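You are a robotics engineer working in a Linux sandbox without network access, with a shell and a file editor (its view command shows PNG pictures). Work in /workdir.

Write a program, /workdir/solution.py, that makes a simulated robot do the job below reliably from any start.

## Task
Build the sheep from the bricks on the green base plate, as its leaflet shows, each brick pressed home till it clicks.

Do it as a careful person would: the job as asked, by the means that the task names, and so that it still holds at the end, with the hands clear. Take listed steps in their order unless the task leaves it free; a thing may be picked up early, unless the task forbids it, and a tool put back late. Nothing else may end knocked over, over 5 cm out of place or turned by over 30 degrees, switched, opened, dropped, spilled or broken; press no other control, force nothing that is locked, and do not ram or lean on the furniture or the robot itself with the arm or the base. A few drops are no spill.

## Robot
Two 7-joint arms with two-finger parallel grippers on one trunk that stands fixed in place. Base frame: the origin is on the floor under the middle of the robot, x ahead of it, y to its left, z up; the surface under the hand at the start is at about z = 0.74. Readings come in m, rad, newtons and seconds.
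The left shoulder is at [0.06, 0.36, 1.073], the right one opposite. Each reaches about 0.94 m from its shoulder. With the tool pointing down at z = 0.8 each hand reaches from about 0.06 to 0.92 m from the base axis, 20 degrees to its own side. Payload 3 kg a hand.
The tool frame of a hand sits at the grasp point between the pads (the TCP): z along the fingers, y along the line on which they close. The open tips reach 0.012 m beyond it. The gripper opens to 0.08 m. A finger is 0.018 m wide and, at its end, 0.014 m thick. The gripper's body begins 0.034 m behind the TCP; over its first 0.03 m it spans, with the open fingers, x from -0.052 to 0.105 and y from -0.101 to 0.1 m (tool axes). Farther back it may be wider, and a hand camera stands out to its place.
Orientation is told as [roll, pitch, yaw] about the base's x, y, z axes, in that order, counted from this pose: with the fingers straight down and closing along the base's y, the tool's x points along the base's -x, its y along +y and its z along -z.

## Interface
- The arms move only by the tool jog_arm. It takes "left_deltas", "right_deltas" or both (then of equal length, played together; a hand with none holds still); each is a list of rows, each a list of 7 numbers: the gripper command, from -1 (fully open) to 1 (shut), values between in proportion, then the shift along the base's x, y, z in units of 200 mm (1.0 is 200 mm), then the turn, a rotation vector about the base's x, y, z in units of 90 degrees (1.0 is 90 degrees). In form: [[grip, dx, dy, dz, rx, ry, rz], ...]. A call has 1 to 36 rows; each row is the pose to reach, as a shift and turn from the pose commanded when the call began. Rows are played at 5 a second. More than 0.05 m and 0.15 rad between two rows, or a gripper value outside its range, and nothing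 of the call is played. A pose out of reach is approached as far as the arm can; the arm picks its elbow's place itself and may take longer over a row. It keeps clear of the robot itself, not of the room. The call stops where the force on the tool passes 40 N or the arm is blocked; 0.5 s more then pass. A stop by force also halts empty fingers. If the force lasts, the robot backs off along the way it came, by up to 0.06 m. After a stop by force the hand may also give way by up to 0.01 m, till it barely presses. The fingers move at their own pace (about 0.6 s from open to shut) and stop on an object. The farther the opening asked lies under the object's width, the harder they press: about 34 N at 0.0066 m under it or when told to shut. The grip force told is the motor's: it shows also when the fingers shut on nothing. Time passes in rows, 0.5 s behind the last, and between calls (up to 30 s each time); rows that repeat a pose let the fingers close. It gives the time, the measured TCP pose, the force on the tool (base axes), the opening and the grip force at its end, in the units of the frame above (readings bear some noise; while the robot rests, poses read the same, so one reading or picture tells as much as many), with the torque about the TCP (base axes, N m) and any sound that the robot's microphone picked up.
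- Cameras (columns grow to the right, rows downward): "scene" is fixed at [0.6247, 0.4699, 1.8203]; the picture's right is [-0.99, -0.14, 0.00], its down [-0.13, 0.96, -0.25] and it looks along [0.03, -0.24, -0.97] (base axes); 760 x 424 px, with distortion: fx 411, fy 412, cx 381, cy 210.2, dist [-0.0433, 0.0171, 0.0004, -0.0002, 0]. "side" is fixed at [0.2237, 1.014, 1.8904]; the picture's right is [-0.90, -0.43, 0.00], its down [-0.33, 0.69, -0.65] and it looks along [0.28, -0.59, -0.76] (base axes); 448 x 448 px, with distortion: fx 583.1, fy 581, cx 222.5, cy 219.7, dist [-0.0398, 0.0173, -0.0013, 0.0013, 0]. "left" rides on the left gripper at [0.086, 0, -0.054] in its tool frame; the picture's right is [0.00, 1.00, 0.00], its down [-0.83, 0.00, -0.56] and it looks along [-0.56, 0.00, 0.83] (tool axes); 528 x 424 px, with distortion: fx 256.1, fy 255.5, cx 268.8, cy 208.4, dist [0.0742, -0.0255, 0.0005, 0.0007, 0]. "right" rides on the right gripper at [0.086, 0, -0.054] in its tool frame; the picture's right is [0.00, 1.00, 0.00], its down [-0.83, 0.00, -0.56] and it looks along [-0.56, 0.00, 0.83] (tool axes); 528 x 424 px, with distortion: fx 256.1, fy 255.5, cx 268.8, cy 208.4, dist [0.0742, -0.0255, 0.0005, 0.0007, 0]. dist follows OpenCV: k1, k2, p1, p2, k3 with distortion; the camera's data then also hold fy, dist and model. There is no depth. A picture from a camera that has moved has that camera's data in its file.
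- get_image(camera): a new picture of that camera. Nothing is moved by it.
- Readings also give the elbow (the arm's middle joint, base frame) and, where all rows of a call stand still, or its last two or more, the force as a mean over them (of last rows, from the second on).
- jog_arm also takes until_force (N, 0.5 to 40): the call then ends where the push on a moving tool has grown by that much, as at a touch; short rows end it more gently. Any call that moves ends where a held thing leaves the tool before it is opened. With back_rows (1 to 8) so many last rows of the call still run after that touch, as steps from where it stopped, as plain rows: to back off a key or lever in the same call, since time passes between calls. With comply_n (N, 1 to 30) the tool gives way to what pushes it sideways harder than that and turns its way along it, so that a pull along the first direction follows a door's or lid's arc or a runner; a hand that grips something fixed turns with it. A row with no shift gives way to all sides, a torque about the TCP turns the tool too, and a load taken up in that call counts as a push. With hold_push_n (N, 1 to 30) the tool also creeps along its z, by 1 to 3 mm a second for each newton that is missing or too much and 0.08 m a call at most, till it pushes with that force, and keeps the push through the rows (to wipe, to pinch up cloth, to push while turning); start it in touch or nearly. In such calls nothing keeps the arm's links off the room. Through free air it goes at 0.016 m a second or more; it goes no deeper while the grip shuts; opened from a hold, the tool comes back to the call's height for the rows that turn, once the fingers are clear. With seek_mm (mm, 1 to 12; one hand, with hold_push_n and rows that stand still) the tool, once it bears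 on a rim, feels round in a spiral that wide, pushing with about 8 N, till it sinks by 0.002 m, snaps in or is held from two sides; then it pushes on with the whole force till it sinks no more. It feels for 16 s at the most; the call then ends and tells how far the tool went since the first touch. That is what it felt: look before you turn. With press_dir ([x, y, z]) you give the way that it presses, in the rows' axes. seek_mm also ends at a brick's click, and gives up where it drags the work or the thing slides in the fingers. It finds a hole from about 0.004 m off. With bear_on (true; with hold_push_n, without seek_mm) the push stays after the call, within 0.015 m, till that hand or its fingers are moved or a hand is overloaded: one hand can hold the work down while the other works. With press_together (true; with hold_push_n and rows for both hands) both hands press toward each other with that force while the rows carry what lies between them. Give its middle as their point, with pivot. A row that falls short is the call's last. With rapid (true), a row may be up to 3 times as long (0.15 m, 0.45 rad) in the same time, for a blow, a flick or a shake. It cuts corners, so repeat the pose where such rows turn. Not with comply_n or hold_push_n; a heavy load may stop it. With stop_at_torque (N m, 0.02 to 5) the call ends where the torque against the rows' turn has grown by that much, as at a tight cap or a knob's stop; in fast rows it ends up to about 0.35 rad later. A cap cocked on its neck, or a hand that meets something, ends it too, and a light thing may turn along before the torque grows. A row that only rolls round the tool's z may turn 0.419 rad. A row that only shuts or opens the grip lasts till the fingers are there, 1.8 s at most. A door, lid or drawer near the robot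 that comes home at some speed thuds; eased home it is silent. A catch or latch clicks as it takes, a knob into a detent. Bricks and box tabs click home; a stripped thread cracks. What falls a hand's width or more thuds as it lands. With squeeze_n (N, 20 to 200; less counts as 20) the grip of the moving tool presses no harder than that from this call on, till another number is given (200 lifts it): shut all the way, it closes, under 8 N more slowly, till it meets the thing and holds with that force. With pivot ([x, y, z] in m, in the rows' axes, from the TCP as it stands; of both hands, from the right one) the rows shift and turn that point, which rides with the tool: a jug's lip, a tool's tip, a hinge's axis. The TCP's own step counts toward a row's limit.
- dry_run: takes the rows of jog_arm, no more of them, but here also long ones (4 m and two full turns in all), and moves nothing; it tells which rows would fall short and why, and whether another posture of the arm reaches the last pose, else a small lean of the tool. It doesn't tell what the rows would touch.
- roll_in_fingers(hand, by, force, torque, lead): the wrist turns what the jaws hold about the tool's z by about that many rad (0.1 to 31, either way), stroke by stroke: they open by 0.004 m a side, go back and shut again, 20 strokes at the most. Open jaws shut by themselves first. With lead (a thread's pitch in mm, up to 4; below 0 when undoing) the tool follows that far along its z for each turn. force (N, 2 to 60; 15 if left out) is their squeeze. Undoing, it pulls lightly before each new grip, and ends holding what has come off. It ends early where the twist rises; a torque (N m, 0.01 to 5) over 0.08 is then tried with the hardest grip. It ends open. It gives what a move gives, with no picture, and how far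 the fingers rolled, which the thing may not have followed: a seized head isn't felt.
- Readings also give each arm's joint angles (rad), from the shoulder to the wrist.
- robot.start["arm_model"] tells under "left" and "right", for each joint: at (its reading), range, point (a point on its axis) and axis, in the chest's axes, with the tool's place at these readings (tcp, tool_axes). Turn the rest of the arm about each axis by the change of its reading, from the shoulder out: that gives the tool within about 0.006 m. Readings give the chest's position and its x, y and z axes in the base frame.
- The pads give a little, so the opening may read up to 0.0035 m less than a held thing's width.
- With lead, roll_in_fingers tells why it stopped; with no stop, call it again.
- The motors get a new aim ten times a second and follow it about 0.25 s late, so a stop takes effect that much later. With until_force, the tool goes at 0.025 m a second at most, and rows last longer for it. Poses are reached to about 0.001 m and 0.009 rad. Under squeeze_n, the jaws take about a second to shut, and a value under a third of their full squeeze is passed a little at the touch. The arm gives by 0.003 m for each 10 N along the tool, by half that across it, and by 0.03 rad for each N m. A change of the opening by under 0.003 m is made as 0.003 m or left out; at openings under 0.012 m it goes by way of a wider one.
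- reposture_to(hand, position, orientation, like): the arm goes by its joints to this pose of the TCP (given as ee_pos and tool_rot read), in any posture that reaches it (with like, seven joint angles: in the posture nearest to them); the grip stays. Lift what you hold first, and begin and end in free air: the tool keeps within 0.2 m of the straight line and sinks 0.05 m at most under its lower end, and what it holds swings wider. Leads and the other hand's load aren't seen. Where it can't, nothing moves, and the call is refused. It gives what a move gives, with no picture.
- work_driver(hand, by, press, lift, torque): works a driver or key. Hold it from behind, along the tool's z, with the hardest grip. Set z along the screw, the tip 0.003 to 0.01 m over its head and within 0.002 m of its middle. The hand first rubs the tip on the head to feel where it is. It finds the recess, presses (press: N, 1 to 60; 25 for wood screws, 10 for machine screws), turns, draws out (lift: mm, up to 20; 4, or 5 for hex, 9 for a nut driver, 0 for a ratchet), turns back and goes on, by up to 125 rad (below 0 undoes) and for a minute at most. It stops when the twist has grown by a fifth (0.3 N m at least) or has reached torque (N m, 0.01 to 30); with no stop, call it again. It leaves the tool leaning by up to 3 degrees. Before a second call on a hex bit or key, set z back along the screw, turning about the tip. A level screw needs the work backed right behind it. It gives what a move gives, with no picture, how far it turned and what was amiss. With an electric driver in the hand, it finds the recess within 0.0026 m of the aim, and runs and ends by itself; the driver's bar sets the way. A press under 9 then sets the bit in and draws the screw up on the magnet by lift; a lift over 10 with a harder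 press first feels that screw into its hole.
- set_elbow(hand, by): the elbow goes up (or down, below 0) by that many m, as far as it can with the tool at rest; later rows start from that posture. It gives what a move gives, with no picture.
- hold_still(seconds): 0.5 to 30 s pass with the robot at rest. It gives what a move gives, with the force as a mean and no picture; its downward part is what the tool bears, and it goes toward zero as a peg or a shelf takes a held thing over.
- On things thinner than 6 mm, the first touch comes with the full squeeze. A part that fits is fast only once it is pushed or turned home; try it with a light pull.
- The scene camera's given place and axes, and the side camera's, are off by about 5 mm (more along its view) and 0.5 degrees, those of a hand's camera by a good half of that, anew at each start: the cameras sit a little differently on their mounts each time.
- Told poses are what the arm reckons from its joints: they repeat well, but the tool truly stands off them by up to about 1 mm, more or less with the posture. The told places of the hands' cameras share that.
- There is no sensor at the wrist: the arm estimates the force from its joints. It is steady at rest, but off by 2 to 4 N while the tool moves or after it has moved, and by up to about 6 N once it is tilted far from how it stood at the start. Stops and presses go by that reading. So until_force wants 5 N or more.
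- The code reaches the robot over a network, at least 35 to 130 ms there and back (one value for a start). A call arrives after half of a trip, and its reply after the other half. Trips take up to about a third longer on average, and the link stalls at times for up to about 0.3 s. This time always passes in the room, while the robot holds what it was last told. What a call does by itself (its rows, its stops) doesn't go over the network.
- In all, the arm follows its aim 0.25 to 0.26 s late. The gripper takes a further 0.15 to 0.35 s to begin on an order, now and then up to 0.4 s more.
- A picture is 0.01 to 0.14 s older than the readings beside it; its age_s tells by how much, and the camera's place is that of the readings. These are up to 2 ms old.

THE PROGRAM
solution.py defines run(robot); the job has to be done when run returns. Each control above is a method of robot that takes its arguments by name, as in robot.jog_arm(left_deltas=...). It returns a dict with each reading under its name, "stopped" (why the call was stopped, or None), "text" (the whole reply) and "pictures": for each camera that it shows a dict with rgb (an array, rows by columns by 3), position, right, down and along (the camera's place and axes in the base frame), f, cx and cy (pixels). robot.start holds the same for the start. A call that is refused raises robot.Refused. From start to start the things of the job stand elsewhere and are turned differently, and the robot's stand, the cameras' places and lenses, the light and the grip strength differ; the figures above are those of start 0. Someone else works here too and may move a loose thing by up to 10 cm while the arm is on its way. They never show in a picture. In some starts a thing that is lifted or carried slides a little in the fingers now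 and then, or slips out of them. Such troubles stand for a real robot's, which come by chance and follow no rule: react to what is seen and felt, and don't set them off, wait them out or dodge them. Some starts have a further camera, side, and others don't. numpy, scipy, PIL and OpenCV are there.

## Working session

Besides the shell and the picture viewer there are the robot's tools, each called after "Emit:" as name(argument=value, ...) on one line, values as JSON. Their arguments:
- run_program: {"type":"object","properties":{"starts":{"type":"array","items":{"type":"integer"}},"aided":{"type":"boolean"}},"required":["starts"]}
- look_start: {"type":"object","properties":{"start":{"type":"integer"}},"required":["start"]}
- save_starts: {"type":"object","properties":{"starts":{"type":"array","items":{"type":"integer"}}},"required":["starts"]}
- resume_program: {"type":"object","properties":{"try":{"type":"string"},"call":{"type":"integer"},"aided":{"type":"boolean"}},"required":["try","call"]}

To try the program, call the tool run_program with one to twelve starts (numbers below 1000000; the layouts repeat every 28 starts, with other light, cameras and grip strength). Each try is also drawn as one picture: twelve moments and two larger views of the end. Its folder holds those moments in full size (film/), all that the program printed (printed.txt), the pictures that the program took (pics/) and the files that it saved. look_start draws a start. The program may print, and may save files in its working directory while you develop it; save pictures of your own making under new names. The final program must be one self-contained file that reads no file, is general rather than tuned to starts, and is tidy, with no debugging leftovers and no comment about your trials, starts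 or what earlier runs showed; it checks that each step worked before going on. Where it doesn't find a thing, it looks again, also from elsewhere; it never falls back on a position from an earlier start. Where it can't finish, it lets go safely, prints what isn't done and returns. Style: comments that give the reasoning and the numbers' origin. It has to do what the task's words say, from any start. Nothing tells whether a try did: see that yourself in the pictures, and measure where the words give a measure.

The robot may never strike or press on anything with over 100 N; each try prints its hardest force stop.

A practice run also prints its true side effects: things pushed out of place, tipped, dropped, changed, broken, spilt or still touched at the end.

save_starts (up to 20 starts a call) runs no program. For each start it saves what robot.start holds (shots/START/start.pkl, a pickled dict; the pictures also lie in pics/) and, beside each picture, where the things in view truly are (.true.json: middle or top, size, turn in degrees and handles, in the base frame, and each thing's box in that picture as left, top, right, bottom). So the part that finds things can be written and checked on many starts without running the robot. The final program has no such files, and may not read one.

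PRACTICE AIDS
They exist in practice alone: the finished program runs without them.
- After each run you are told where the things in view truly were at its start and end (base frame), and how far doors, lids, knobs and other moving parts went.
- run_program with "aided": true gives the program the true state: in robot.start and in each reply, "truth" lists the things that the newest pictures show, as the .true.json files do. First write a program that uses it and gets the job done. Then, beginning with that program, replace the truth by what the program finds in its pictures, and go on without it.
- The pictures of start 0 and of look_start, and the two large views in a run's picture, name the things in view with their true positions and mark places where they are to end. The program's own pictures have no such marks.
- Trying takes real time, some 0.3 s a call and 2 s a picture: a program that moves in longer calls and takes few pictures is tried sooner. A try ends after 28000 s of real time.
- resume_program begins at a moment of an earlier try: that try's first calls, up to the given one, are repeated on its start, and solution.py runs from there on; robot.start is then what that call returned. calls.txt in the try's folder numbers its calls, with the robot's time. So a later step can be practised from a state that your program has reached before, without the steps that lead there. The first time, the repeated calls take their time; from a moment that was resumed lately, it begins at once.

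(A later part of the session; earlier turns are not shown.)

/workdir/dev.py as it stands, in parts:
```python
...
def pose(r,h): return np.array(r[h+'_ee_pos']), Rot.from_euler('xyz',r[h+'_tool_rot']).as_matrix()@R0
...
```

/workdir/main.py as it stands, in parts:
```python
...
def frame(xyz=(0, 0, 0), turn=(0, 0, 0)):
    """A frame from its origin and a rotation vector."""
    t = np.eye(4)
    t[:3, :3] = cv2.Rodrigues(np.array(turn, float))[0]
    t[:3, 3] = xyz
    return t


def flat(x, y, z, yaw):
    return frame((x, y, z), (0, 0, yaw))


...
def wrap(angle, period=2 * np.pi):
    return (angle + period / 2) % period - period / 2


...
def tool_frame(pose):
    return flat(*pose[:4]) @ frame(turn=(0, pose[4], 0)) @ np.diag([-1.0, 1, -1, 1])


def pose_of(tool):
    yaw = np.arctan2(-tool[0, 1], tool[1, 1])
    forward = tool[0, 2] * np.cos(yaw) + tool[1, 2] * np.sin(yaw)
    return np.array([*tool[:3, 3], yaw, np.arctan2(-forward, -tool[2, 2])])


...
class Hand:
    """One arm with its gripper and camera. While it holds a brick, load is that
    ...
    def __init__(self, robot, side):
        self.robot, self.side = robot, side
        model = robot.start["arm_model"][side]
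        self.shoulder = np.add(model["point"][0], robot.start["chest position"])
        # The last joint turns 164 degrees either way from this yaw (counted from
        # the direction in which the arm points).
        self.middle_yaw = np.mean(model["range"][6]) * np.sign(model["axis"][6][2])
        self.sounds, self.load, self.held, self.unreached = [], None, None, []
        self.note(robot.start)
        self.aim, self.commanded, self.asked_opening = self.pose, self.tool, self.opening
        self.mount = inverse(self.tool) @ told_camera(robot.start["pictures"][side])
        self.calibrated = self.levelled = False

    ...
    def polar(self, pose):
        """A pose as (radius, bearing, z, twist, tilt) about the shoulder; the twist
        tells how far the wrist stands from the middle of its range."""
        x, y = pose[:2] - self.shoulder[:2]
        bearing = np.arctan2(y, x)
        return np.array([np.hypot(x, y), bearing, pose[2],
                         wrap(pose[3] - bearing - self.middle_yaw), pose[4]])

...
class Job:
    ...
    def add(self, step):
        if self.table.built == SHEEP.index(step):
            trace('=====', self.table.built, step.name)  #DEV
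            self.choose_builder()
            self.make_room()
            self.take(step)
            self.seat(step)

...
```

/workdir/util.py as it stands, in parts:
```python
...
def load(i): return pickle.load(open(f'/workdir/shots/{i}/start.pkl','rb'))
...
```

Emit:
run_program(starts=[12,13,10,26], aided=true)

```text
start 12: the program ran to its end; ended at 1265 s after 754 calls; force stops 1, the hardest at 40 N; side effects: none; picture: runs/022_start12/film.png
truly, at the start (base frame, m): green base plate middle [0.509, 0.323, 0.745], turned -50.0 degrees; black two-by-two brick middle [0.674, 0.419, 0.752], turned 52.0 degrees; black two-by-two brick middle [0.75, 0.151, 0.752], turned 88.0 degrees; white two-by-six building plate middle [0.391, 0.05, 0.745], turned 20.0 degrees; white two-by-four brick middle [0.68, 0.212, 0.752], turned -113.0 degrees; white two-by-four brick middle [0.486, 0.65, 0.752], turned 75.0 degrees; white two-by-four brick middle [0.61, 0.117, 0.752], turned -150.0 degrees; white two-by-two sloped brick middle [0.747, 0.301, 0.752], turned 54.0 degrees; white two-by-two brick middle [0.608, -0.094, 0.752], turned 140.0 degrees; white two-by-four building plate middle [0.448, 0.537, 0.745], turned -78.0 degrees; red two-by-two building plate middle [0.638, -0.017, 0.745], turned -65.0 degrees; black two-by-three brick middle [0.521, 0.152, 0.752], turned 52.0 degrees; black one-by-four building plate middle [0.714, 0.552, 0.745], turned -112.0 degrees; black two-by-two sloped brick middle [0.675, 0.357, 0.752], turned -126.0 degrees; white one-by-two brick middle [0.463, 0.454, 0.752], turned 167.0 degrees; yellow round brick middle [0.703, -0.025, 0.752], turned 75.0 degrees
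truly, at the end (base frame, m): green base plate middle [0.51, 0.323, 0.745], turned -50.0 degrees; black two-by-two brick middle [0.49, 0.347, 0.758], turned 40.0 degrees; black two-by-two brick middle [0.53, 0.298, 0.758], turned 40.0 degrees; white two-by-six building plate middle [0.51, 0.323, 0.771], turned 130.0 degrees; white two-by-four brick middle [0.49, 0.347, 0.784], turned -50.0 degrees; white two-by-four brick middle [0.524, 0.31, 0.811], turned 105.0 degrees; white two-by-four brick middle [0.53, 0.298, 0.784], turned -50.0 degrees; white two-by-two sloped brick middle [0.767, 0.298, 0.746], turned 175.0 degrees; white two-by-two brick middle [0.495, 0.29, 0.766], turned -39.0 degrees; white two-by-four building plate middle [0.509, 0.456, 0.756], turned 3.0 degrees; red two-by-two building plate middle [0.5, 0.296, 0.794], turned 34.0 degrees; black two-by-three brick middle [0.505, 0.17, 0.752], turned 57.0 degrees; black one-by-four building plate middle [0.714, 0.552, 0.745], turned -112.0 degrees; black two-by-two sloped brick middle [0.675, 0.357, 0.752], turned -126.0 degrees; white one-by-two brick middle [0.52, 0.443, 0.752], turned -177.0 degrees; yellow round brick middle [0.426, 0.138, 0.752], turned -94.0 degrees
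each, approached as far 
Snag: there is no way to get there
Snag: there is no way to get there
Snag: there is no way to get there
Snag: there is no way to get there
Snag: there is no way to get there
Snag: begin
Snag: there is no way to get there
Snag: there is no way to get there
Snag: there is no way to get there
Snag: there is no way to get there
Snag: there is no way to get there
Snag: there is no way to get there
Snag: the left arm stopped: left hand out of reach, approached as far 
Snag: the left arm stopped: left hand out of reach, approached as far 
Snag: the left arm stopped: left hand out of reach, approached as far 
Snag: the left arm stopped: left hand out of reach, approached as far 
Snag: the left arm stopped: left hand out of reach, approached as far 
Snag: the left arm stopped: left hand out of reach, approached as far 
Snag: the left arm stopped: left hand out of reach, approached as far 
Snag: begin
Snag: there is no way to get there
Snag: there is no way to get there
Snag: there is no way to get there
Snag: there is no way to get there
Snag: there is no way to get there
Snag: there is no way to get there
Snag: the left arm stopped: stopped in row 11 (left hand): the arm was
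Snag: the left arm stopped: stopped in row 12 (left hand): the arm was
Snag: the left arm stopped: stopped in row 11 (left hand): the arm was
Snag: the left arm stopped: stopped in row 11 (left hand): the arm was
Snag: the left arm stopped: stopped in row 11 (left hand): the arm was
Snag: the left arm stopped: stopped in row 13 (left hand): the arm was
Snag: the left arm stopped: left hand out of reach, approached as far 
Snag: begin
Snag: the left arm stopped: left hand out of reach, approached as far 
Snag: a move of the left arm was refused
Snag: a move of the left arm was refused
Snag: a move of the left arm was refused
Snag: a move of the left arm was refused
Snag: a move of the left arm was refused
Snag: a move of the left arm was refused
Snag: a move of the left arm was refused
Snag: a move of the left arm was refused
Snag: a move of the left arm was refused
Snag: a move of the left arm was refused
Snag: a move of the left arm was refused
Snag: a move of the left arm was refused
Snag: a move of the left arm was refused
Snag: a move of the left arm was refused
Snag: a move of the left arm was refused
Snag: a move of the left arm was refused
Snag: a move of the left arm was refused
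Snag: a move of the left arm was refused
Snag: a move of the left arm was refused

start 13: the program ran to its end; ended at 717 s after 413 calls; force stops 0; side effects: none; picture: runs/022_start13/film.png
truly, at the start (base frame, m): green base plate middle [0.614, 0.33, 0.745], turned -2.0 degrees; black two-by-two brick middle [0.622, 0.57, 0.752], turned -91.0 degrees; black two-by-two brick middle [0.58, 0.241, 0.752], turned 108.0 degrees; white two-by-six building plate middle [0.58, 0.102, 0.745], turned -98.0 degrees; white two-by-four brick middle [0.371, 0.597, 0.752], turned 25.0 degrees; white two-by-four brick middle [0.782, 0.531, 0.752], turned 31.0 degrees; white two-by-four brick middle [0.632, -0.07, 0.752], turned 161.0 degrees; white two-by-two sloped brick middle [0.587, 0.645, 0.752], turned -72.0 degrees; white two-by-two brick middle [0.691, 0.181, 0.752], turned 70.0 degrees; white two-by-four building plate middle [0.567, 0.5, 0.745], turned 22.0 degrees; red two-by-two building plate middle [0.661, 0.121, 0.745], turned 97.0 degrees; black two-by-three brick middle [0.411, 0.148, 0.752], turned -158.0 degrees; black one-by-four building plate middle [0.417, 0.479, 0.745], turned 138.0 degrees; black two-by-two sloped brick middle [0.676, 0.043, 0.752], turned 32.0 degrees; white one-by-two brick middle [0.677, 0.416, 0.752], turned 69.0 degrees; yellow round brick middle [0.435, 0.246, 0.752], turned 12.0 degrees
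truly, at the end (base frame, m): green base plate middle [0.614, 0.331, 0.745], turned -1.0 degrees; black two-by-two brick middle [0.582, 0.331, 0.758], turned -91.0 degrees; black two-by-two brick middle [0.646, 0.33, 0.758], turned 179.0 degrees; white two-by-six building plate middle [0.58, 0.102, 0.745], turned -98.0 degrees; white two-by-four brick middle [0.592, 0.409, 0.753], turned 139.0 degrees; white two-by-four brick middle [0.749, 0.477, 0.752], turned 41.0 degrees; white two-by-four brick middle [0.632, -0.07, 0.752], turned 161.0 degrees; white two-by-two sloped brick middle [0.627, 0.609, 0.746], turned -160.0 degrees; white two-by-two brick middle [0.691, 0.181, 0.752], turned 70.0 degrees; white two-by-four building plate middle [0.567, 0.5, 0.745], turned 22.0 degrees; red two-by-two building plate middle [0.661, 0.121, 0.745], turned 97.0 degrees; black two-by-three brick middle [0.519, 0.094, 0.752], turned 60.0 degrees; black one-by-four building plate middle [0.417, 0.479, 0.745], turned 138.0 degrees; black two-by-two sloped brick middle [0.676, 0.043, 0.752], turned 32.0 degrees; white one-by-two brick middle [0.68, 0.438, 0.752], turned 39.0 degrees; yellow round brick middle [0.435, 0.246, 0.752], turned 12.0 degrees
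arm stopped: left hand out of reach, approached as far 
Snag: the left arm stopped: left hand out of reach, approached as far 
Snag: the left arm stopped: left hand out of reach, approached as far 
Snag: the left arm stopped: left hand out of reach, approached as far 
Snag: the left arm stopped: left hand out of reach, approached as far 
Snag: the left arm stopped: left hand out of reach, approached as far 
Snag: begin
Snag: the left arm stopped: left hand out of reach, approached as far 
Snag: the left arm stopped: left hand out of reach, approached as far 
Snag: there is no way to get there
Snag: begin
Snag: the black 2x3 brick has gone astray
Snag: the left arm stopped: left hand out of reach, approached as far 
Snag: the left arm stopped: left hand out of reach, approached as far 
Snag: the left arm stopped: left hand out of reach, approached as far 
Snag: the left arm stopped: left hand out of reach, approached as far 
Snag: the left arm stopped: left hand out of reach, approached as far 
Snag: the left arm stopped: left hand out of reach, approached as far 
Snag: the left arm stopped: left hand out of reach, approached as far 
Snag: the left arm stopped: left hand out of reach, approached as far 
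Snag: the left arm stopped: left hand out of reach, approached as far 
Snag: the left arm stopped: left hand out of reach, approached as far 
Snag: the left arm stopped: left hand out of reach, approached as far 
Snag: the left arm stopped: left hand out of reach, approached as far 
Snag: the left arm stopped: left hand out of reach, approached as far 
Snag: the left arm stopped: left hand out of reach, approached as far 
Snag: the left arm stopped: left hand out of reach, approached as far 
Snag: the left arm stopped: left hand out of reach, approached as far 
Snag: the left arm stopped: left hand out of reach, approached as far 
Snag: the left arm stopped: left hand out of reach, approached as far 
Snag: the left arm stopped: left hand out of reach, approached as far 
Snag: the left arm stopped: left hand out of reach, approached as far 
Snag: the left arm stopped: left hand out of reach, approached as far 
Snag: the left arm stopped: left hand out of reach, approached as far 
Snag: the left arm stopped: left hand out of reach, approached as far 
Snag: the left arm stopped: left hand out of reach, approached as far 
Snag: the left arm stopped: left hand out of reach, approached as far 
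Snag: the left arm stopped: left hand out of reach, approached as far

start 10: the program ran to its end; ended at 1839 s after 1023 calls; force stops 0; side effects: none; picture: runs/022_start10/film.png
truly, at the start (base frame, m): green base plate middle [0.438, 0.468, 0.745], turned -119.0 degrees; black two-by-two brick middle [0.693, 0.489, 0.752], turned 56.0 degrees; black two-by-two brick middle [0.721, 0.235, 0.752], turned -48.0 degrees; white two-by-six building plate middle [0.731, 0.34, 0.745], turned -4.0 degrees; white two-by-four brick middle [0.781, 0.682, 0.752], turned 97.0 degrees; white two-by-four brick middle [0.733, 0.598, 0.752], turned 150.0 degrees; white two-by-four brick middle [0.59, 0.181, 0.752], turned 74.0 degrees; white two-by-two sloped brick middle [0.502, 0.767, 0.752], turned 64.0 degrees; white two-by-two brick middle [0.605, 0.254, 0.752], turned -32.0 degrees; white two-by-four building plate middle [0.482, 0.673, 0.745], turned -51.0 degrees; red two-by-two building plate middle [0.766, 0.122, 0.745], turned 84.0 degrees; black two-by-three brick middle [0.489, 0.287, 0.752], turned 49.0 degrees; black one-by-four building plate middle [0.611, 0.415, 0.745], turned 58.0 degrees; black two-by-two sloped brick middle [0.476, 0.134, 0.752], turned 67.0 degrees; white one-by-two brick middle [0.652, 0.724, 0.752], turned -133.0 degrees; yellow round brick middle [0.614, 0.067, 0.752], turned 99.0 degrees
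truly, at the end (base frame, m): green base plate middle [0.438, 0.466, 0.745], turned -119.0 degrees; black two-by-two brick middle [0.454, 0.494, 0.758], turned 61.0 degrees; black two-by-two brick middle [0.423, 0.438, 0.758], turned -29.0 degrees; white two-by-six building plate middle [0.438, 0.466, 0.771], turned 61.0 degrees; white two-by-four brick middle [0.781, 0.682, 0.752], turned 97.0 degrees; white two-by-four brick middle [0.733, 0.598, 0.752], turned 150.0 degrees; white two-by-four brick middle [0.46, 0.76, 0.756], turned -36.0 degrees; white two-by-two sloped brick middle [0.458, 0.83, 0.752], turned 109.0 degrees; white two-by-two brick middle [0.605, 0.254, 0.752], turned -32.0 degrees; white two-by-four building plate middle [0.478, 0.672, 0.745], turned -56.0 degrees; red two-by-two building plate middle [0.766, 0.122, 0.745], turned 84.0 degrees; black two-by-three brick middle [0.521, 0.274, 0.752], turned -99.0 degrees; black one-by-four building plate middle [0.611, 0.415, 0.745], turned 58.0 degrees; black two-by-two sloped brick middle [0.476, 0.134, 0.752], turned 67.0 degrees; white one-by-two brick middle [0.512, 0.636, 0.748], turned 67.0 degrees; yellow round brick middle [0.341, 0.12, 0.752], turned -120.0 degrees
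Snag: the left arm stopped: left hand out of reach, approached as far 
Snag: begin
Snag: the left arm stopped: left hand out of reach, approached as far 
Snag: there is no way to get there
Snag: there is no way to get there
Snag: there is no way to get there
Snag: there is no way to get there
Snag: there is no way to get there
Snag: the white slope has gone astray
Snag: the fallen white slope can't be got at
Snag: the fallen white slope can't be got at
Snag: the fallen white slope can't be got at
Snag: the fallen white slope can't be got at
Snag: the fallen white slope can't be got at
Snag: the fallen white slope can't be got at
Snag: the white 1x2 brick has gone astray
Snag: the left arm stopped: left hand out of reach, approached as far 
Snag: the white 1x2 brick has gone astray
Snag: the left arm stopped: left hand out of reach, approached as far 
Snag: the left arm stopped: left hand out of reach, approached as far 
Snag: the left arm stopped: left hand out of reach, approached as far 
Snag: the left arm stopped: left hand out of reach, approached as far 
Snag: begin
Snag: the yellow round brick has gone astray
Snag: the yellow round brick has gone astray
Snag: the yellow round brick has gone astray
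Snag: the yellow round brick has gone astray
Snag: the yellow round brick has gone astray
Snag: the yellow round brick has gone astray
Snag: the left arm stopped: left hand out of reach, approached as far 
Snag: the left arm stopped: left hand out of reach, approached as far 
Snag: there is no way to get there
Snag: there is no way to get there
Snag: begin
Snag: begin
Snag: begin
Snag: the left arm stopped: left hand out of reach, approached as far 
Snag: there is no way to get there
Snag: there is no way to get there
Snag: there is no way to get there
Snag: there is no way to get there
Snag: there is no way to get there
Snag: the left arm stopped: left hand out of reach, approached as far 
Snag: there is no way to get there
Snag: there is no way to get there
Snag: there is no way to get there
Snag: there is no way to get there
Snag: there is no way to get there
Snag: there is no way to get there

start 26: the program ran to its end; ended at 1233 s after 712 calls; force stops 0; side effects: none; picture: runs/022_start26/film.png
truly, at the start (base frame, m): green base plate middle [0.61, 0.389, 0.745], turned 81.0 degrees; black two-by-two brick middle [0.774, 0.597, 0.752], turned -130.0 degrees; black two-by-two brick middle [0.617, 0.108, 0.752], turned -8.0 degrees; white two-by-six building plate middle [0.752, 0.273, 0.745], turned -158.0 degrees; white two-by-four brick middle [0.803, 0.375, 0.752], turned 17.0 degrees; white two-by-four brick middle [0.457, 0.541, 0.752], turned 49.0 degrees; white two-by-four brick middle [0.602, 0.188, 0.752], turned -1.0 degrees; white two-by-two sloped brick middle [0.48, 0.365, 0.752], turned 53.0 degrees; white two-by-two brick middle [0.557, 0.095, 0.752], turned -176.0 degrees; white two-by-four building plate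 middle [0.723, 0.407, 0.745], turned 46.0 degrees; red two-by-two building plate middle [0.697, -0.057, 0.745], turned 126.0 degrees; black two-by-three brick middle [0.792, 0.08, 0.752], turned -120.0 degrees; black one-by-four building plate middle [0.395, 0.363, 0.745], turned -6.0 degrees; black two-by-two sloped brick middle [0.484, 0.271, 0.752], turned -33.0 degrees; white one-by-two brick middle [0.75, 0.477, 0.752], turned -44.0 degrees; yellow round brick middle [0.612, -0.047, 0.752], turned -174.0 degrees
truly, at the end (base frame, m): green base plate middle [0.609, 0.39, 0.745], turned 81.0 degrees; black two-by-two brick middle [0.614, 0.421, 0.758], turned 171.0 degrees; black two-by-two brick middle [0.482, 0.15, 0.752], turned -89.0 degrees; white two-by-six building plate middle [0.752, 0.273, 0.745], turned -158.0 degrees; white two-by-four brick middle [0.803, 0.375, 0.752], turned 17.0 degrees; white two-by-four brick middle [0.457, 0.541, 0.752], turned 49.0 degrees; white two-by-four brick middle [0.6, 0.186, 0.752], turned -2.0 degrees; white two-by-two sloped brick middle [0.469, 0.4, 0.752], turned -173.0 degrees; white two-by-two brick middle [0.634, 0.389, 0.762], turned 28.0 degrees; white two-by-four building plate middle [0.501, 0.259, 0.745], turned 83.0 degrees; red two-by-two building plate middle [0.611, 0.533, 0.745], turned -4.0 degrees; black two-by-three brick middle [0.577, 0.365, 0.762], turned 140.0 degrees; black one-by-four building plate middle [0.395, 0.363, 0.745], turned -6.0 degrees; black two-by-two sloped brick middle [0.485, -0.03, 0.746], turned 147.0 degrees; white one-by-two brick middle [0.781, 0.511, 0.748], turned -78.0 degrees; yellow round brick middle [0.612, -0.047, 0.752], turned -174.0 degrees
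ed: left hand out of reach, approached as far 
Snag: there is no way to get there
Snag: there is no way to get there
Snag: there is no way to get there
Snag: there is no way to get there
Snag: there is no way to get there
Snag: begin
Snag: the left arm stopped: left hand out of reach, approached as far 
Snag: the left arm stopped: left hand out of reach, approached as far 
Snag: the left arm stopped: left hand out of reach, approached as far 
Snag: the left arm stopped: left hand out of reach, approached as far 
Snag: the left arm stopped: left hand out of reach, approached as far 
Snag: the left arm stopped: left hand out of reach, approached as far 
Snag: the left arm stopped: left hand out of reach, approached as far 
Snag: the left arm stopped: left hand out of reach, approached as far 
Snag: the left arm stopped: left hand out of reach, approached as far 
Snag: the left arm stopped: left hand out of reach, approached as far 
Snag: the left arm stopped: left hand out of reach, approached as far 
Snag: the left arm stopped: left hand out of reach, approached as far 
Snag: the left arm stopped: left hand out of reach, approached as far 
Snag: begin
Snag: the fallen white 2x4 plate can't be got at
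Snag: the left arm stopped: left hand out of reach, approached as far 
Snag: the left arm stopped: left hand out of reach, approached as far 
Snag: the left arm stopped: left hand out of reach, approached as far 
Snag: the left arm stopped: left hand out of reach, approached as far 
Snag: the left arm stopped: left hand out of reach, approached as far 
Snag: the left arm stopped: left hand out of reach, approached as far 
Snag: the left arm stopped: left hand out of reach, approached as far 
Snag: begin
Snag: the left arm stopped: left hand out of reach, approached as far 
Snag: the left arm stopped: left hand out of reach, approached as far 
Snag: there is no way to get there
Snag: the left arm stopped: left hand out of reach, approached as far 
Snag: the left arm stopped: left hand out of reach, approached as far 
Snag: there is no way to get there
Snag: there is no way to get there
Snag: begin
Snag: the left arm stopped: left hand out of reach, approached as far 
and = self.looker(spot, 0.95)
  File "solution.py", line 1534, in looker
    if self.active.load or np.linalg.norm((spot - self.active.shoulder)[:2]) < within:
                                           ~~~~~^~~~~~~~~~~~~~~~~~~~~~
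TypeError: unsupported operand type(s) for -: 'NoneType' and 'float'
```

```bash
cd /workdir; sed -i '/print(f"Snag: {snag}"\[:70\])  #DEV/d' src/g_job.py; cat > t_snag.py <<'EOF'
import sys,re
run=sys.argv[1]; J={}
for l in open(f'runs/{run}/joints.txt'):
    n=int(l.split()[0]); a=[[float(x) for x in g.split(',')] for g in re.findall(r'\[(.*?)\]',l)]; J[n]=(l.split()[1:3],a)
last=None;k=0
for l in open(f'runs/{run}/log.txt'):
    if re.search(r'#####|SNAG|found|pick stray|lay down',l):
        n=int(l[1:].split()[0]); msg=l.split(']',1)[1].strip()
        msg=msg.replace('the left arm stopped: left hand out of reach, approached as far as it can','OOR').replace('the left arm stopped: left hand out of reach','OOR')[:110]
        if msg==last and 'SNAG' in msg: continue
        last=msg; ex=''
        if 'OOR' in msg or 'stopped' in msg and n in J: a=J[n][1]; ex=f'{[round(x,2) for x in a[0]]} {[round(x,2) for x in a[1]]} q {[round(x,1) for x in a[2]]}'; msg=msg[:40]
        print(n,msg,ex)
EOF
python t_snag.py 022_start13 | head -30; python t_snag.py 022_start12 | head -50
```

```text
51 lay down [ 0.68   0.44   0.759  0.695 -0.003] 
105 ##### drop 0 white slope 
119 SNAG OOR, approached as far as the arm c [0.52, 0.61, 0.81] [0.0, 0.63, -2.65] q [-0.4, 0.5, -0.1, 2.6, -0.1, -0.6, -3.0]
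119 lay down [ 0.52   0.6    0.759 -2.648  0.   ] 
133 SNAG the left arm stopped: stopped in ro [0.52, 0.6, 0.8] [-0.02, 0.92, -2.67] q [-2.0, 1.3, 1.1, 2.5, -2.9, 0.8, -1.5]
133 lay down [ 0.52   0.6    0.758 -2.654 -0.   ] 
147 SNAG the left arm stopped: stopped in ro [0.5, 0.59, 0.8] [-0.03, 0.9, -2.69] q [-2.1, 1.3, 1.1, 2.5, -2.9, 0.8, -1.6]
147 lay down [ 0.5    0.58   0.758 -2.67   0.003] 
162 SNAG OOR, approached as far as the arm c [0.5, 0.58, 0.85] [0.01, 0.99, -2.67] q [-2.1, 1.2, 1.2, 2.6, -2.9, 0.8, -1.5]
162 lay down [ 0.5    0.58   0.759 -2.678  0.002] 
180 SNAG begin 
208 found white slope stray True 484.58 565.19 754.48 | -2788 519 1023 TRUE off [-0.  2. -0.] tilt 140 mine 140 
208 pick stray left [ 0.479  0.567  0.755 -0.368 -0.262] opening 0.039 
216 lay down [0.651 0.636 0.791 3.578 1.484] stray 
220 SNAG OOR, approached as far as the arm c [0.6, 0.61, 0.8] [-0.01, 0.97, -2.71] q [-1.7, 1.2, 1.1, 2.2, -2.9, 0.7, -1.4]
220 lay down [0.651 0.636 0.791 3.578 1.484] stray 
221 SNAG the left arm stopped: stopped in ro [0.6, 0.61, 0.8] [-0.03, 0.96, -2.73] q [-1.7, 1.3, 1.1, 2.2, -2.8, 0.7, -1.4]
221 lay down [0.651 0.636 0.791 3.578 1.484] stray 
222 SNAG the left arm stopped: stopped in ro [0.6, 0.61, 0.8] [-0.04, 0.96, -2.75] q [-1.7, 1.3, 1.1, 2.2, -2.8, 0.7, -1.4]
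222 lay down [0.651 0.636 0.791 3.578 1.484] stray 
223 SNAG the left arm stopped: stopped in ro [0.59, 0.61, 0.8] [-0.06, 0.96, -2.76] q [-1.7, 1.3, 1.1, 2.2, -2.9, 0.7, -1.4]
223 lay down [0.651 0.636 0.791 3.578 1.484] stray 
224 SNAG the left arm stopped: stopped in ro [0.59, 0.61, 0.8] [-0.07, 0.97, -2.77] q [-1.7, 1.3, 1.1, 2.2, -2.9, 0.7, -1.4]
224 lay down [0.651 0.636 0.791 3.578 1.484] stray 
225 SNAG the left arm stopped: stopped in ro [0.59, 0.61, 0.8] [-0.08, 0.97, -2.79] q [-1.8, 1.3, 1.1, 2.2, -2.9, 0.7, -1.5]
225 ##### FAILED the left arm stopped: stopp [0.59, 0.61, 0.8] [-0.08, 0.97, -2.79] q [-1.8, 1.3, 1.1, 2.2, -2.9, 0.7, -1.5]
225 ##### drop 1 white 1x2 brick 
226 SNAG the left arm stopped: stopped in ro [0.6, 0.59, 0.8] [-0.04, 0.97, -2.73] q [-1.7, 1.3, 1.1, 2.3, -2.8, 0.8, -1.4]
226 lay down [0.651 0.636 0.791 3.578 1.484] stray 
227 SNAG OOR, approached as far as the arm c [0.58, 0.59, 0.8] [-0.0, 0.97, -2.7] q [-1.8, 1.3, 1.1, 2.3, -2.9, 0.8, -1.4]
54 lay down [ 0.74   0.3    0.76  -2.205  0.262] 
172 SNAG the white 2x4 brick doesn't sit right in the fingers 
172 lay down [ 0.412  0.243  0.758 -0.363 -0.002] 
203 ##### drop 0 white 2x4 plate 
213 SNAG the white 2x4 plate has gone astray 
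235 found white 2x4 plate stray False 442.00 535.85 739.24 | 5 6 -1650 TRUE off [-0. -0. -1.] tilt 0 mine 0 
247 SNAG OOR, approached as far as the arm c [0.44, 0.54, 0.81] [-0.0, 0.85, -2.7] q [-2.2, 1.2, 1.1, 2.8, -2.9, 0.8, -1.5]
247 lay down [ 0.44   0.54   0.753 -2.696  0.009] 
263 SNAG OOR, approached as far as the arm c [0.44, 0.54, 0.81] [0.01, 0.85, -2.7] q [-2.2, 1.2, 1.1, 2.7, -2.9, 0.8, -1.6]
263 lay down [ 0.44   0.54   0.753 -2.708  0.005] 
279 SNAG OOR, approached as far as the arm c [0.44, 0.54, 0.81] [-0.01, 0.85, -2.7] q [-2.2, 1.2, 1.1, 2.7, -2.9, 0.8, -1.6]
279 lay down [ 0.441  0.54   0.753 -2.697  0.002] 
294 SNAG the left arm stopped: stopped in ro [0.44, 0.54, 0.81] [-0.03, 0.85, -2.73] q [-2.2, 1.3, 1.1, 2.7, -2.9, 0.8, -1.6]
294 lay down [ 0.44   0.54   0.753 -2.712  0.002] 
310 SNAG the left arm stopped: stopped in ro [0.47, 0.56, 0.83] [-0.01, 0.91, -2.72] q [-2.2, 1.3, 1.2, 2.7, -2.9, 0.8, -1.6]
310 lay down [ 0.46   0.54   0.753 -2.708 -0.005] 
328 SNAG begin 
358 found white 2x4 plate stray True 546.90 587.14 749.80 | -2946 -1080 2 TRUE off [-0.  0. -0.] tilt 180 mine 180 
358 pick stray left [ 0.547  0.587  0.759  0.703 -0.436] opening 0.039 
365 lay down [0.528 0.536 0.791 3.5   1.484] stray 
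371 SNAG OOR, approached as far as the arm c [0.46, 0.51, 0.81] [-0.01, 0.11, -2.78] q [-2.9, -0.3, 2.6, 2.6, 0.7, 0.2, -3.6]
371 lay down [0.528 0.536 0.791 3.5   1.484] stray 
371 SNAG there is no way to get there 
371 lay down [0.528 0.536 0.791 3.5   1.484] stray 
371 SNAG there is no way to get there 
371 lay down [0.528 0.536 0.791 3.5   1.484] stray 
371 SNAG there is no way to get there 
371 lay down [0.528 0.536 0.791 3.5   1.484] stray 
371 SNAG there is no way to get there 
371 lay down [0.528 0.536 0.791 3.5   1.484] stray 
371 SNAG there is no way to get there 
371 ##### FAILED there is no way to get there 
371 ##### drop 1 white 2x2 brick 
389 SNAG begin 
415 found white 2x2 brick stray True 519.78 457.52 755.30 | -336 -2091 2181 TRUE off [  3. 137. -51.] tilt 0 mine  
415 pick stray left [0.518 0.448 0.763 0.049 0.436] opening 0.042 
424 lay down [0.514 0.538 0.791 3.514 1.484] stray 
424 SNAG there is no way to get there 
424 lay down [0.514 0.538 0.791 3.514 1.484] stray 
424 SNAG there is no way to get there 
424 lay down [0.514 0.538 0.791 3.514 1.484] stray 
424 SNAG there is no way to get there 
424 lay down [0.514 0.538 0.791 3.514 1.484] stray 
424 SNAG there is no way to get there 
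424 lay down [0.514 0.538 0.791 3.514 1.484] stray 
424 SNAG there is no way to get there 
424 lay down [0.514 0.538 0.791 3.514 1.484] stray 
424 SNAG there is no way to get there 
424 ##### FAILED there is no way to get there 
424 ##### drop 2 yellow round brick 
```

```bash
cd /workdir
cat > t_wrist.py <<'EOF'
from main import *
import glob,re,util
class R: pass
r=R(); r.start=util.load(0); H={'l':Hand(r,'left'),'r':Hand(r,'right')}
m=r.start['arm_model']['left']; P=np.array(m['point']); print('L1',np.linalg.norm(P[3]-P[1]),'L2',np.linalg.norm(P[5]-P[3]),P.round(3).tolist(),m['at'])
def model(h,pose):
    tool=tool_frame(pose); axis=tool[:3,2]
    out=pose[:3]-0.207*axis-h.shoulder
    aside=out-axis*(out@axis); aside/=np.linalg.norm(aside); w=out-0.088*aside; D=np.linalg.norm(w)
    el=np.arcsin(-w[2]/D)+np.arccos(np.clip((0.393**2+D*D-0.327**2)/(2*0.393*D),-1,1))+0.21
    b=np.arctan2(w[1],w[0]); F=flat(0,0,0,b)@frame(turn=(0,el,0))   # x along the forearm, z outward/up
    x,s,z=axis@F[:3,:3]; a=np.arctan2(-z,x)
    f=F[:3,0]-axis*(F[:3,0]@axis)
    tw=lambda v: wrap(np.arctan2(-v@tool[:3,1],-v@tool[:3,0])-h.middle_yaw)
    return a,np.arcsin(s),h.polar(pose)[3],tw(aside),tw(f)
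rows=[]
for f in sorted(glob.glob('runs/016*/joints.txt')+glob.glob('runs/020*/joints.txt')+glob.glob('runs/022*/joints.txt')):
    bad={int(l[1:].split()[0]) for l in open(f.replace('joints','log')) if 'SNAG the' in l and 'stopped' in l}
    first=min(bad,default=1e9)
    for l in open(f):
        n=int(l.split()[0]); h=H[l.split()[2]]; a=[[float(x) for x in g.split(',')] for g in re.findall(r'\[(.*?)\]',l)]
        if n>first: break
        tool=frame(a[0],Rotation.from_euler('xyz',a[1]).as_rotvec())@tool_frame(np.zeros(5)); pose=pose_of(tool)
        mm=r.start['arm_model'][h.side]; q=np.array(a[2]); q7=(np.mean(mm['range'][6])-q[6])*-np.sign(mm['axis'][6][2])
        rows.append((*model(h,pose),q[2],q[4],q[5],q7,n==first,pose[4],h.polar(pose)[0]))
A=np.array(rows); A=A[np.unique(A[:,[0,1,2]].round(1),axis=0,return_index=True)[1]] if 0 else A
flat_=np.abs(A[:,10])<0.02; print('vertical: a-q6',np.percentile((A[:,0]-A[:,7])[flat_],[1,50,99]).round(2),'min a',A[flat_,0].min(),'tw-q7',np.percentile((A[:,2]+A[:,8])[flat_],[1,50,99]).round(2),np.percentile((A[:,2]-A[:,8])[flat_],[1,50,99]).round(2))
seen=set()
for x in A[np.argsort(A[:,0])]:
    k=(round(x[0]*8),round(abs(x[1])*6))
    if (x[0]<0.3 and abs(x[10])>0.05 and k not in seen) or x[9]: seen.add(k); print('a s',x[:2].round(2),'tw',x[2:5].round(2),'q3 5 6 7',x[5:9].round(2),'BAD'*int(x[9]),x[10:].round(2))
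EOF
python t_wrist.py
```

```text
L1 0.32657404979575455 L2 0.39274853277892713 [[0.06, 0.36, 0.0], [0.06, 0.36, 0.0], [-0.075, 0.349, 0.286], [-0.001, 0.352, 0.321], [0.368, 0.371, 0.187], [0.368, 0.371, 0.187], [0.456, 0.376, 0.08]] [-0.08098, -0.44331, 0.03875, 2.57209, 0.0199, 1.01299, -0.0562]
vertical: a-q6 [-0.05 -0.01  0.01] min a -0.0702338421201775 tw-q7 [-4.79 -0.73  4.93] [-0.33 -0.05  0.32]
a s [-1.2 -0. ] tw [-2.35 -2.35  0.79] q3 5 6 7 [ 1.14 -2.85  0.83 -0.76] BAD [0.85 0.42]
a s [-1.18 -0.  ] tw [-2.35 -2.35  0.79] q3 5 6 7 [ 1.32 -2.86  0.69 -0.3 ]  [0.92 0.43]
a s [-0.97  0.  ] tw [-2.35 -2.35  0.79] q3 5 6 7 [ 1.33 -2.64  0.65 -0.55]  [0.8  0.43]
a s [-0.95  0.  ] tw [-2.35 -2.33  0.79] q3 5 6 7 [ 1.14 -2.86  0.75 -0.75] BAD [0.98 0.61]
a s [-0.85  0.  ] tw [-2.35 -2.35  0.79] q3 5 6 7 [ 1.77 -2.54  0.48 -0.43]  [0.91 0.43]
a s [-0.57 -0.  ] tw [-2.36 -2.36  0.79] q3 5 6 7 [-0.12 -0.1  -0.57 -2.24] BAD [0.63 0.53]
a s [-0.56  0.  ] tw [-2.36 -2.35  0.79] q3 5 6 7 [ 2.86 -0.23 -0.57 -2.05] BAD [0.69 0.58]
a s [-0.44  0.01] tw [ 0.8   0.81 -2.35] q3 5 6 7 [ 0.52  0.55 -0.48  0.28]  [-0.31  0.38]
a s [-0.31  0.01] tw [ 0.8   0.81 -2.36] q3 5 6 7 [ 0.56  0.59 -0.33  0.31]  [-0.31  0.38]
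a s [-0.16 -0.09] tw [ 0.54  0.47 -2.13] q3 5 6 7 [ 0.56  1.48 -0.04 -0.73]  [-0.31  0.38]
a s [-0.07  0.5 ] tw [-1.5  -1.13  0.24] q3 5 6 7 [ 2.6  -1.15  0.23 -0.27]  [0.61 0.58]
a s [-0.06  0.5 ] tw [-1.49 -1.12  0.24] q3 5 6 7 [ 2.32 -0.55  0.06 -0.69]  [0.61 0.58]
a s [-0.04  0.09] tw [-2.22 -2.13 -0.21] q3 5 6 7 [-0.04 -0.77  0.02 -1.5 ]  [0.61 0.77]
a s [0.04 0.01] tw [0.81 0.81 1.  ] q3 5 6 7 [0.69 0.7  0.09 0.31]  [-0.31  0.38]
a s [0.06 0.25] tw [1.67 1.85 3.05] q3 5 6 7 [-0.29 -0.69  0.14  2.39]  [-0.31  0.53]
a s [0.07 0.25] tw [1.67 1.85 3.02] q3 5 6 7 [-0.28 -0.68  0.16  2.37]  [-0.3   0.53]
a s [0.08 0.25] tw [1.67 1.85 2.98] q3 5 6 7 [-0.28 -0.69  0.16  2.37]  [-0.31  0.54]
a s [0.19 0.3 ] tw [1.89 2.09 2.96] q3 5 6 7 [-0.3  -0.52  0.26  2.47]  [-0.32  0.55]
a s [ 0.19 -0.05] tw [0.62 0.58 0.34] q3 5 6 7 [ 0.1  -0.01  0.19  0.59]  [-0.32  0.69]
a s [0.2  0.18] tw [-1.95 -1.83 -1.23] q3 5 6 7 [-0.06 -0.52  0.26 -1.47]  [0.44 0.73]
a s [0.66 0.  ] tw [-0.25 -0.25 -0.25] q3 5 6 7 [-0.03  0.04  0.66 -0.27] BAD [0.   0.66]
a s [0.99 0.  ] tw [2.45 2.45 2.45] q3 5 6 7 [ 1.06  1.3   2.04 -2.86] BAD [0.   0.42]
```

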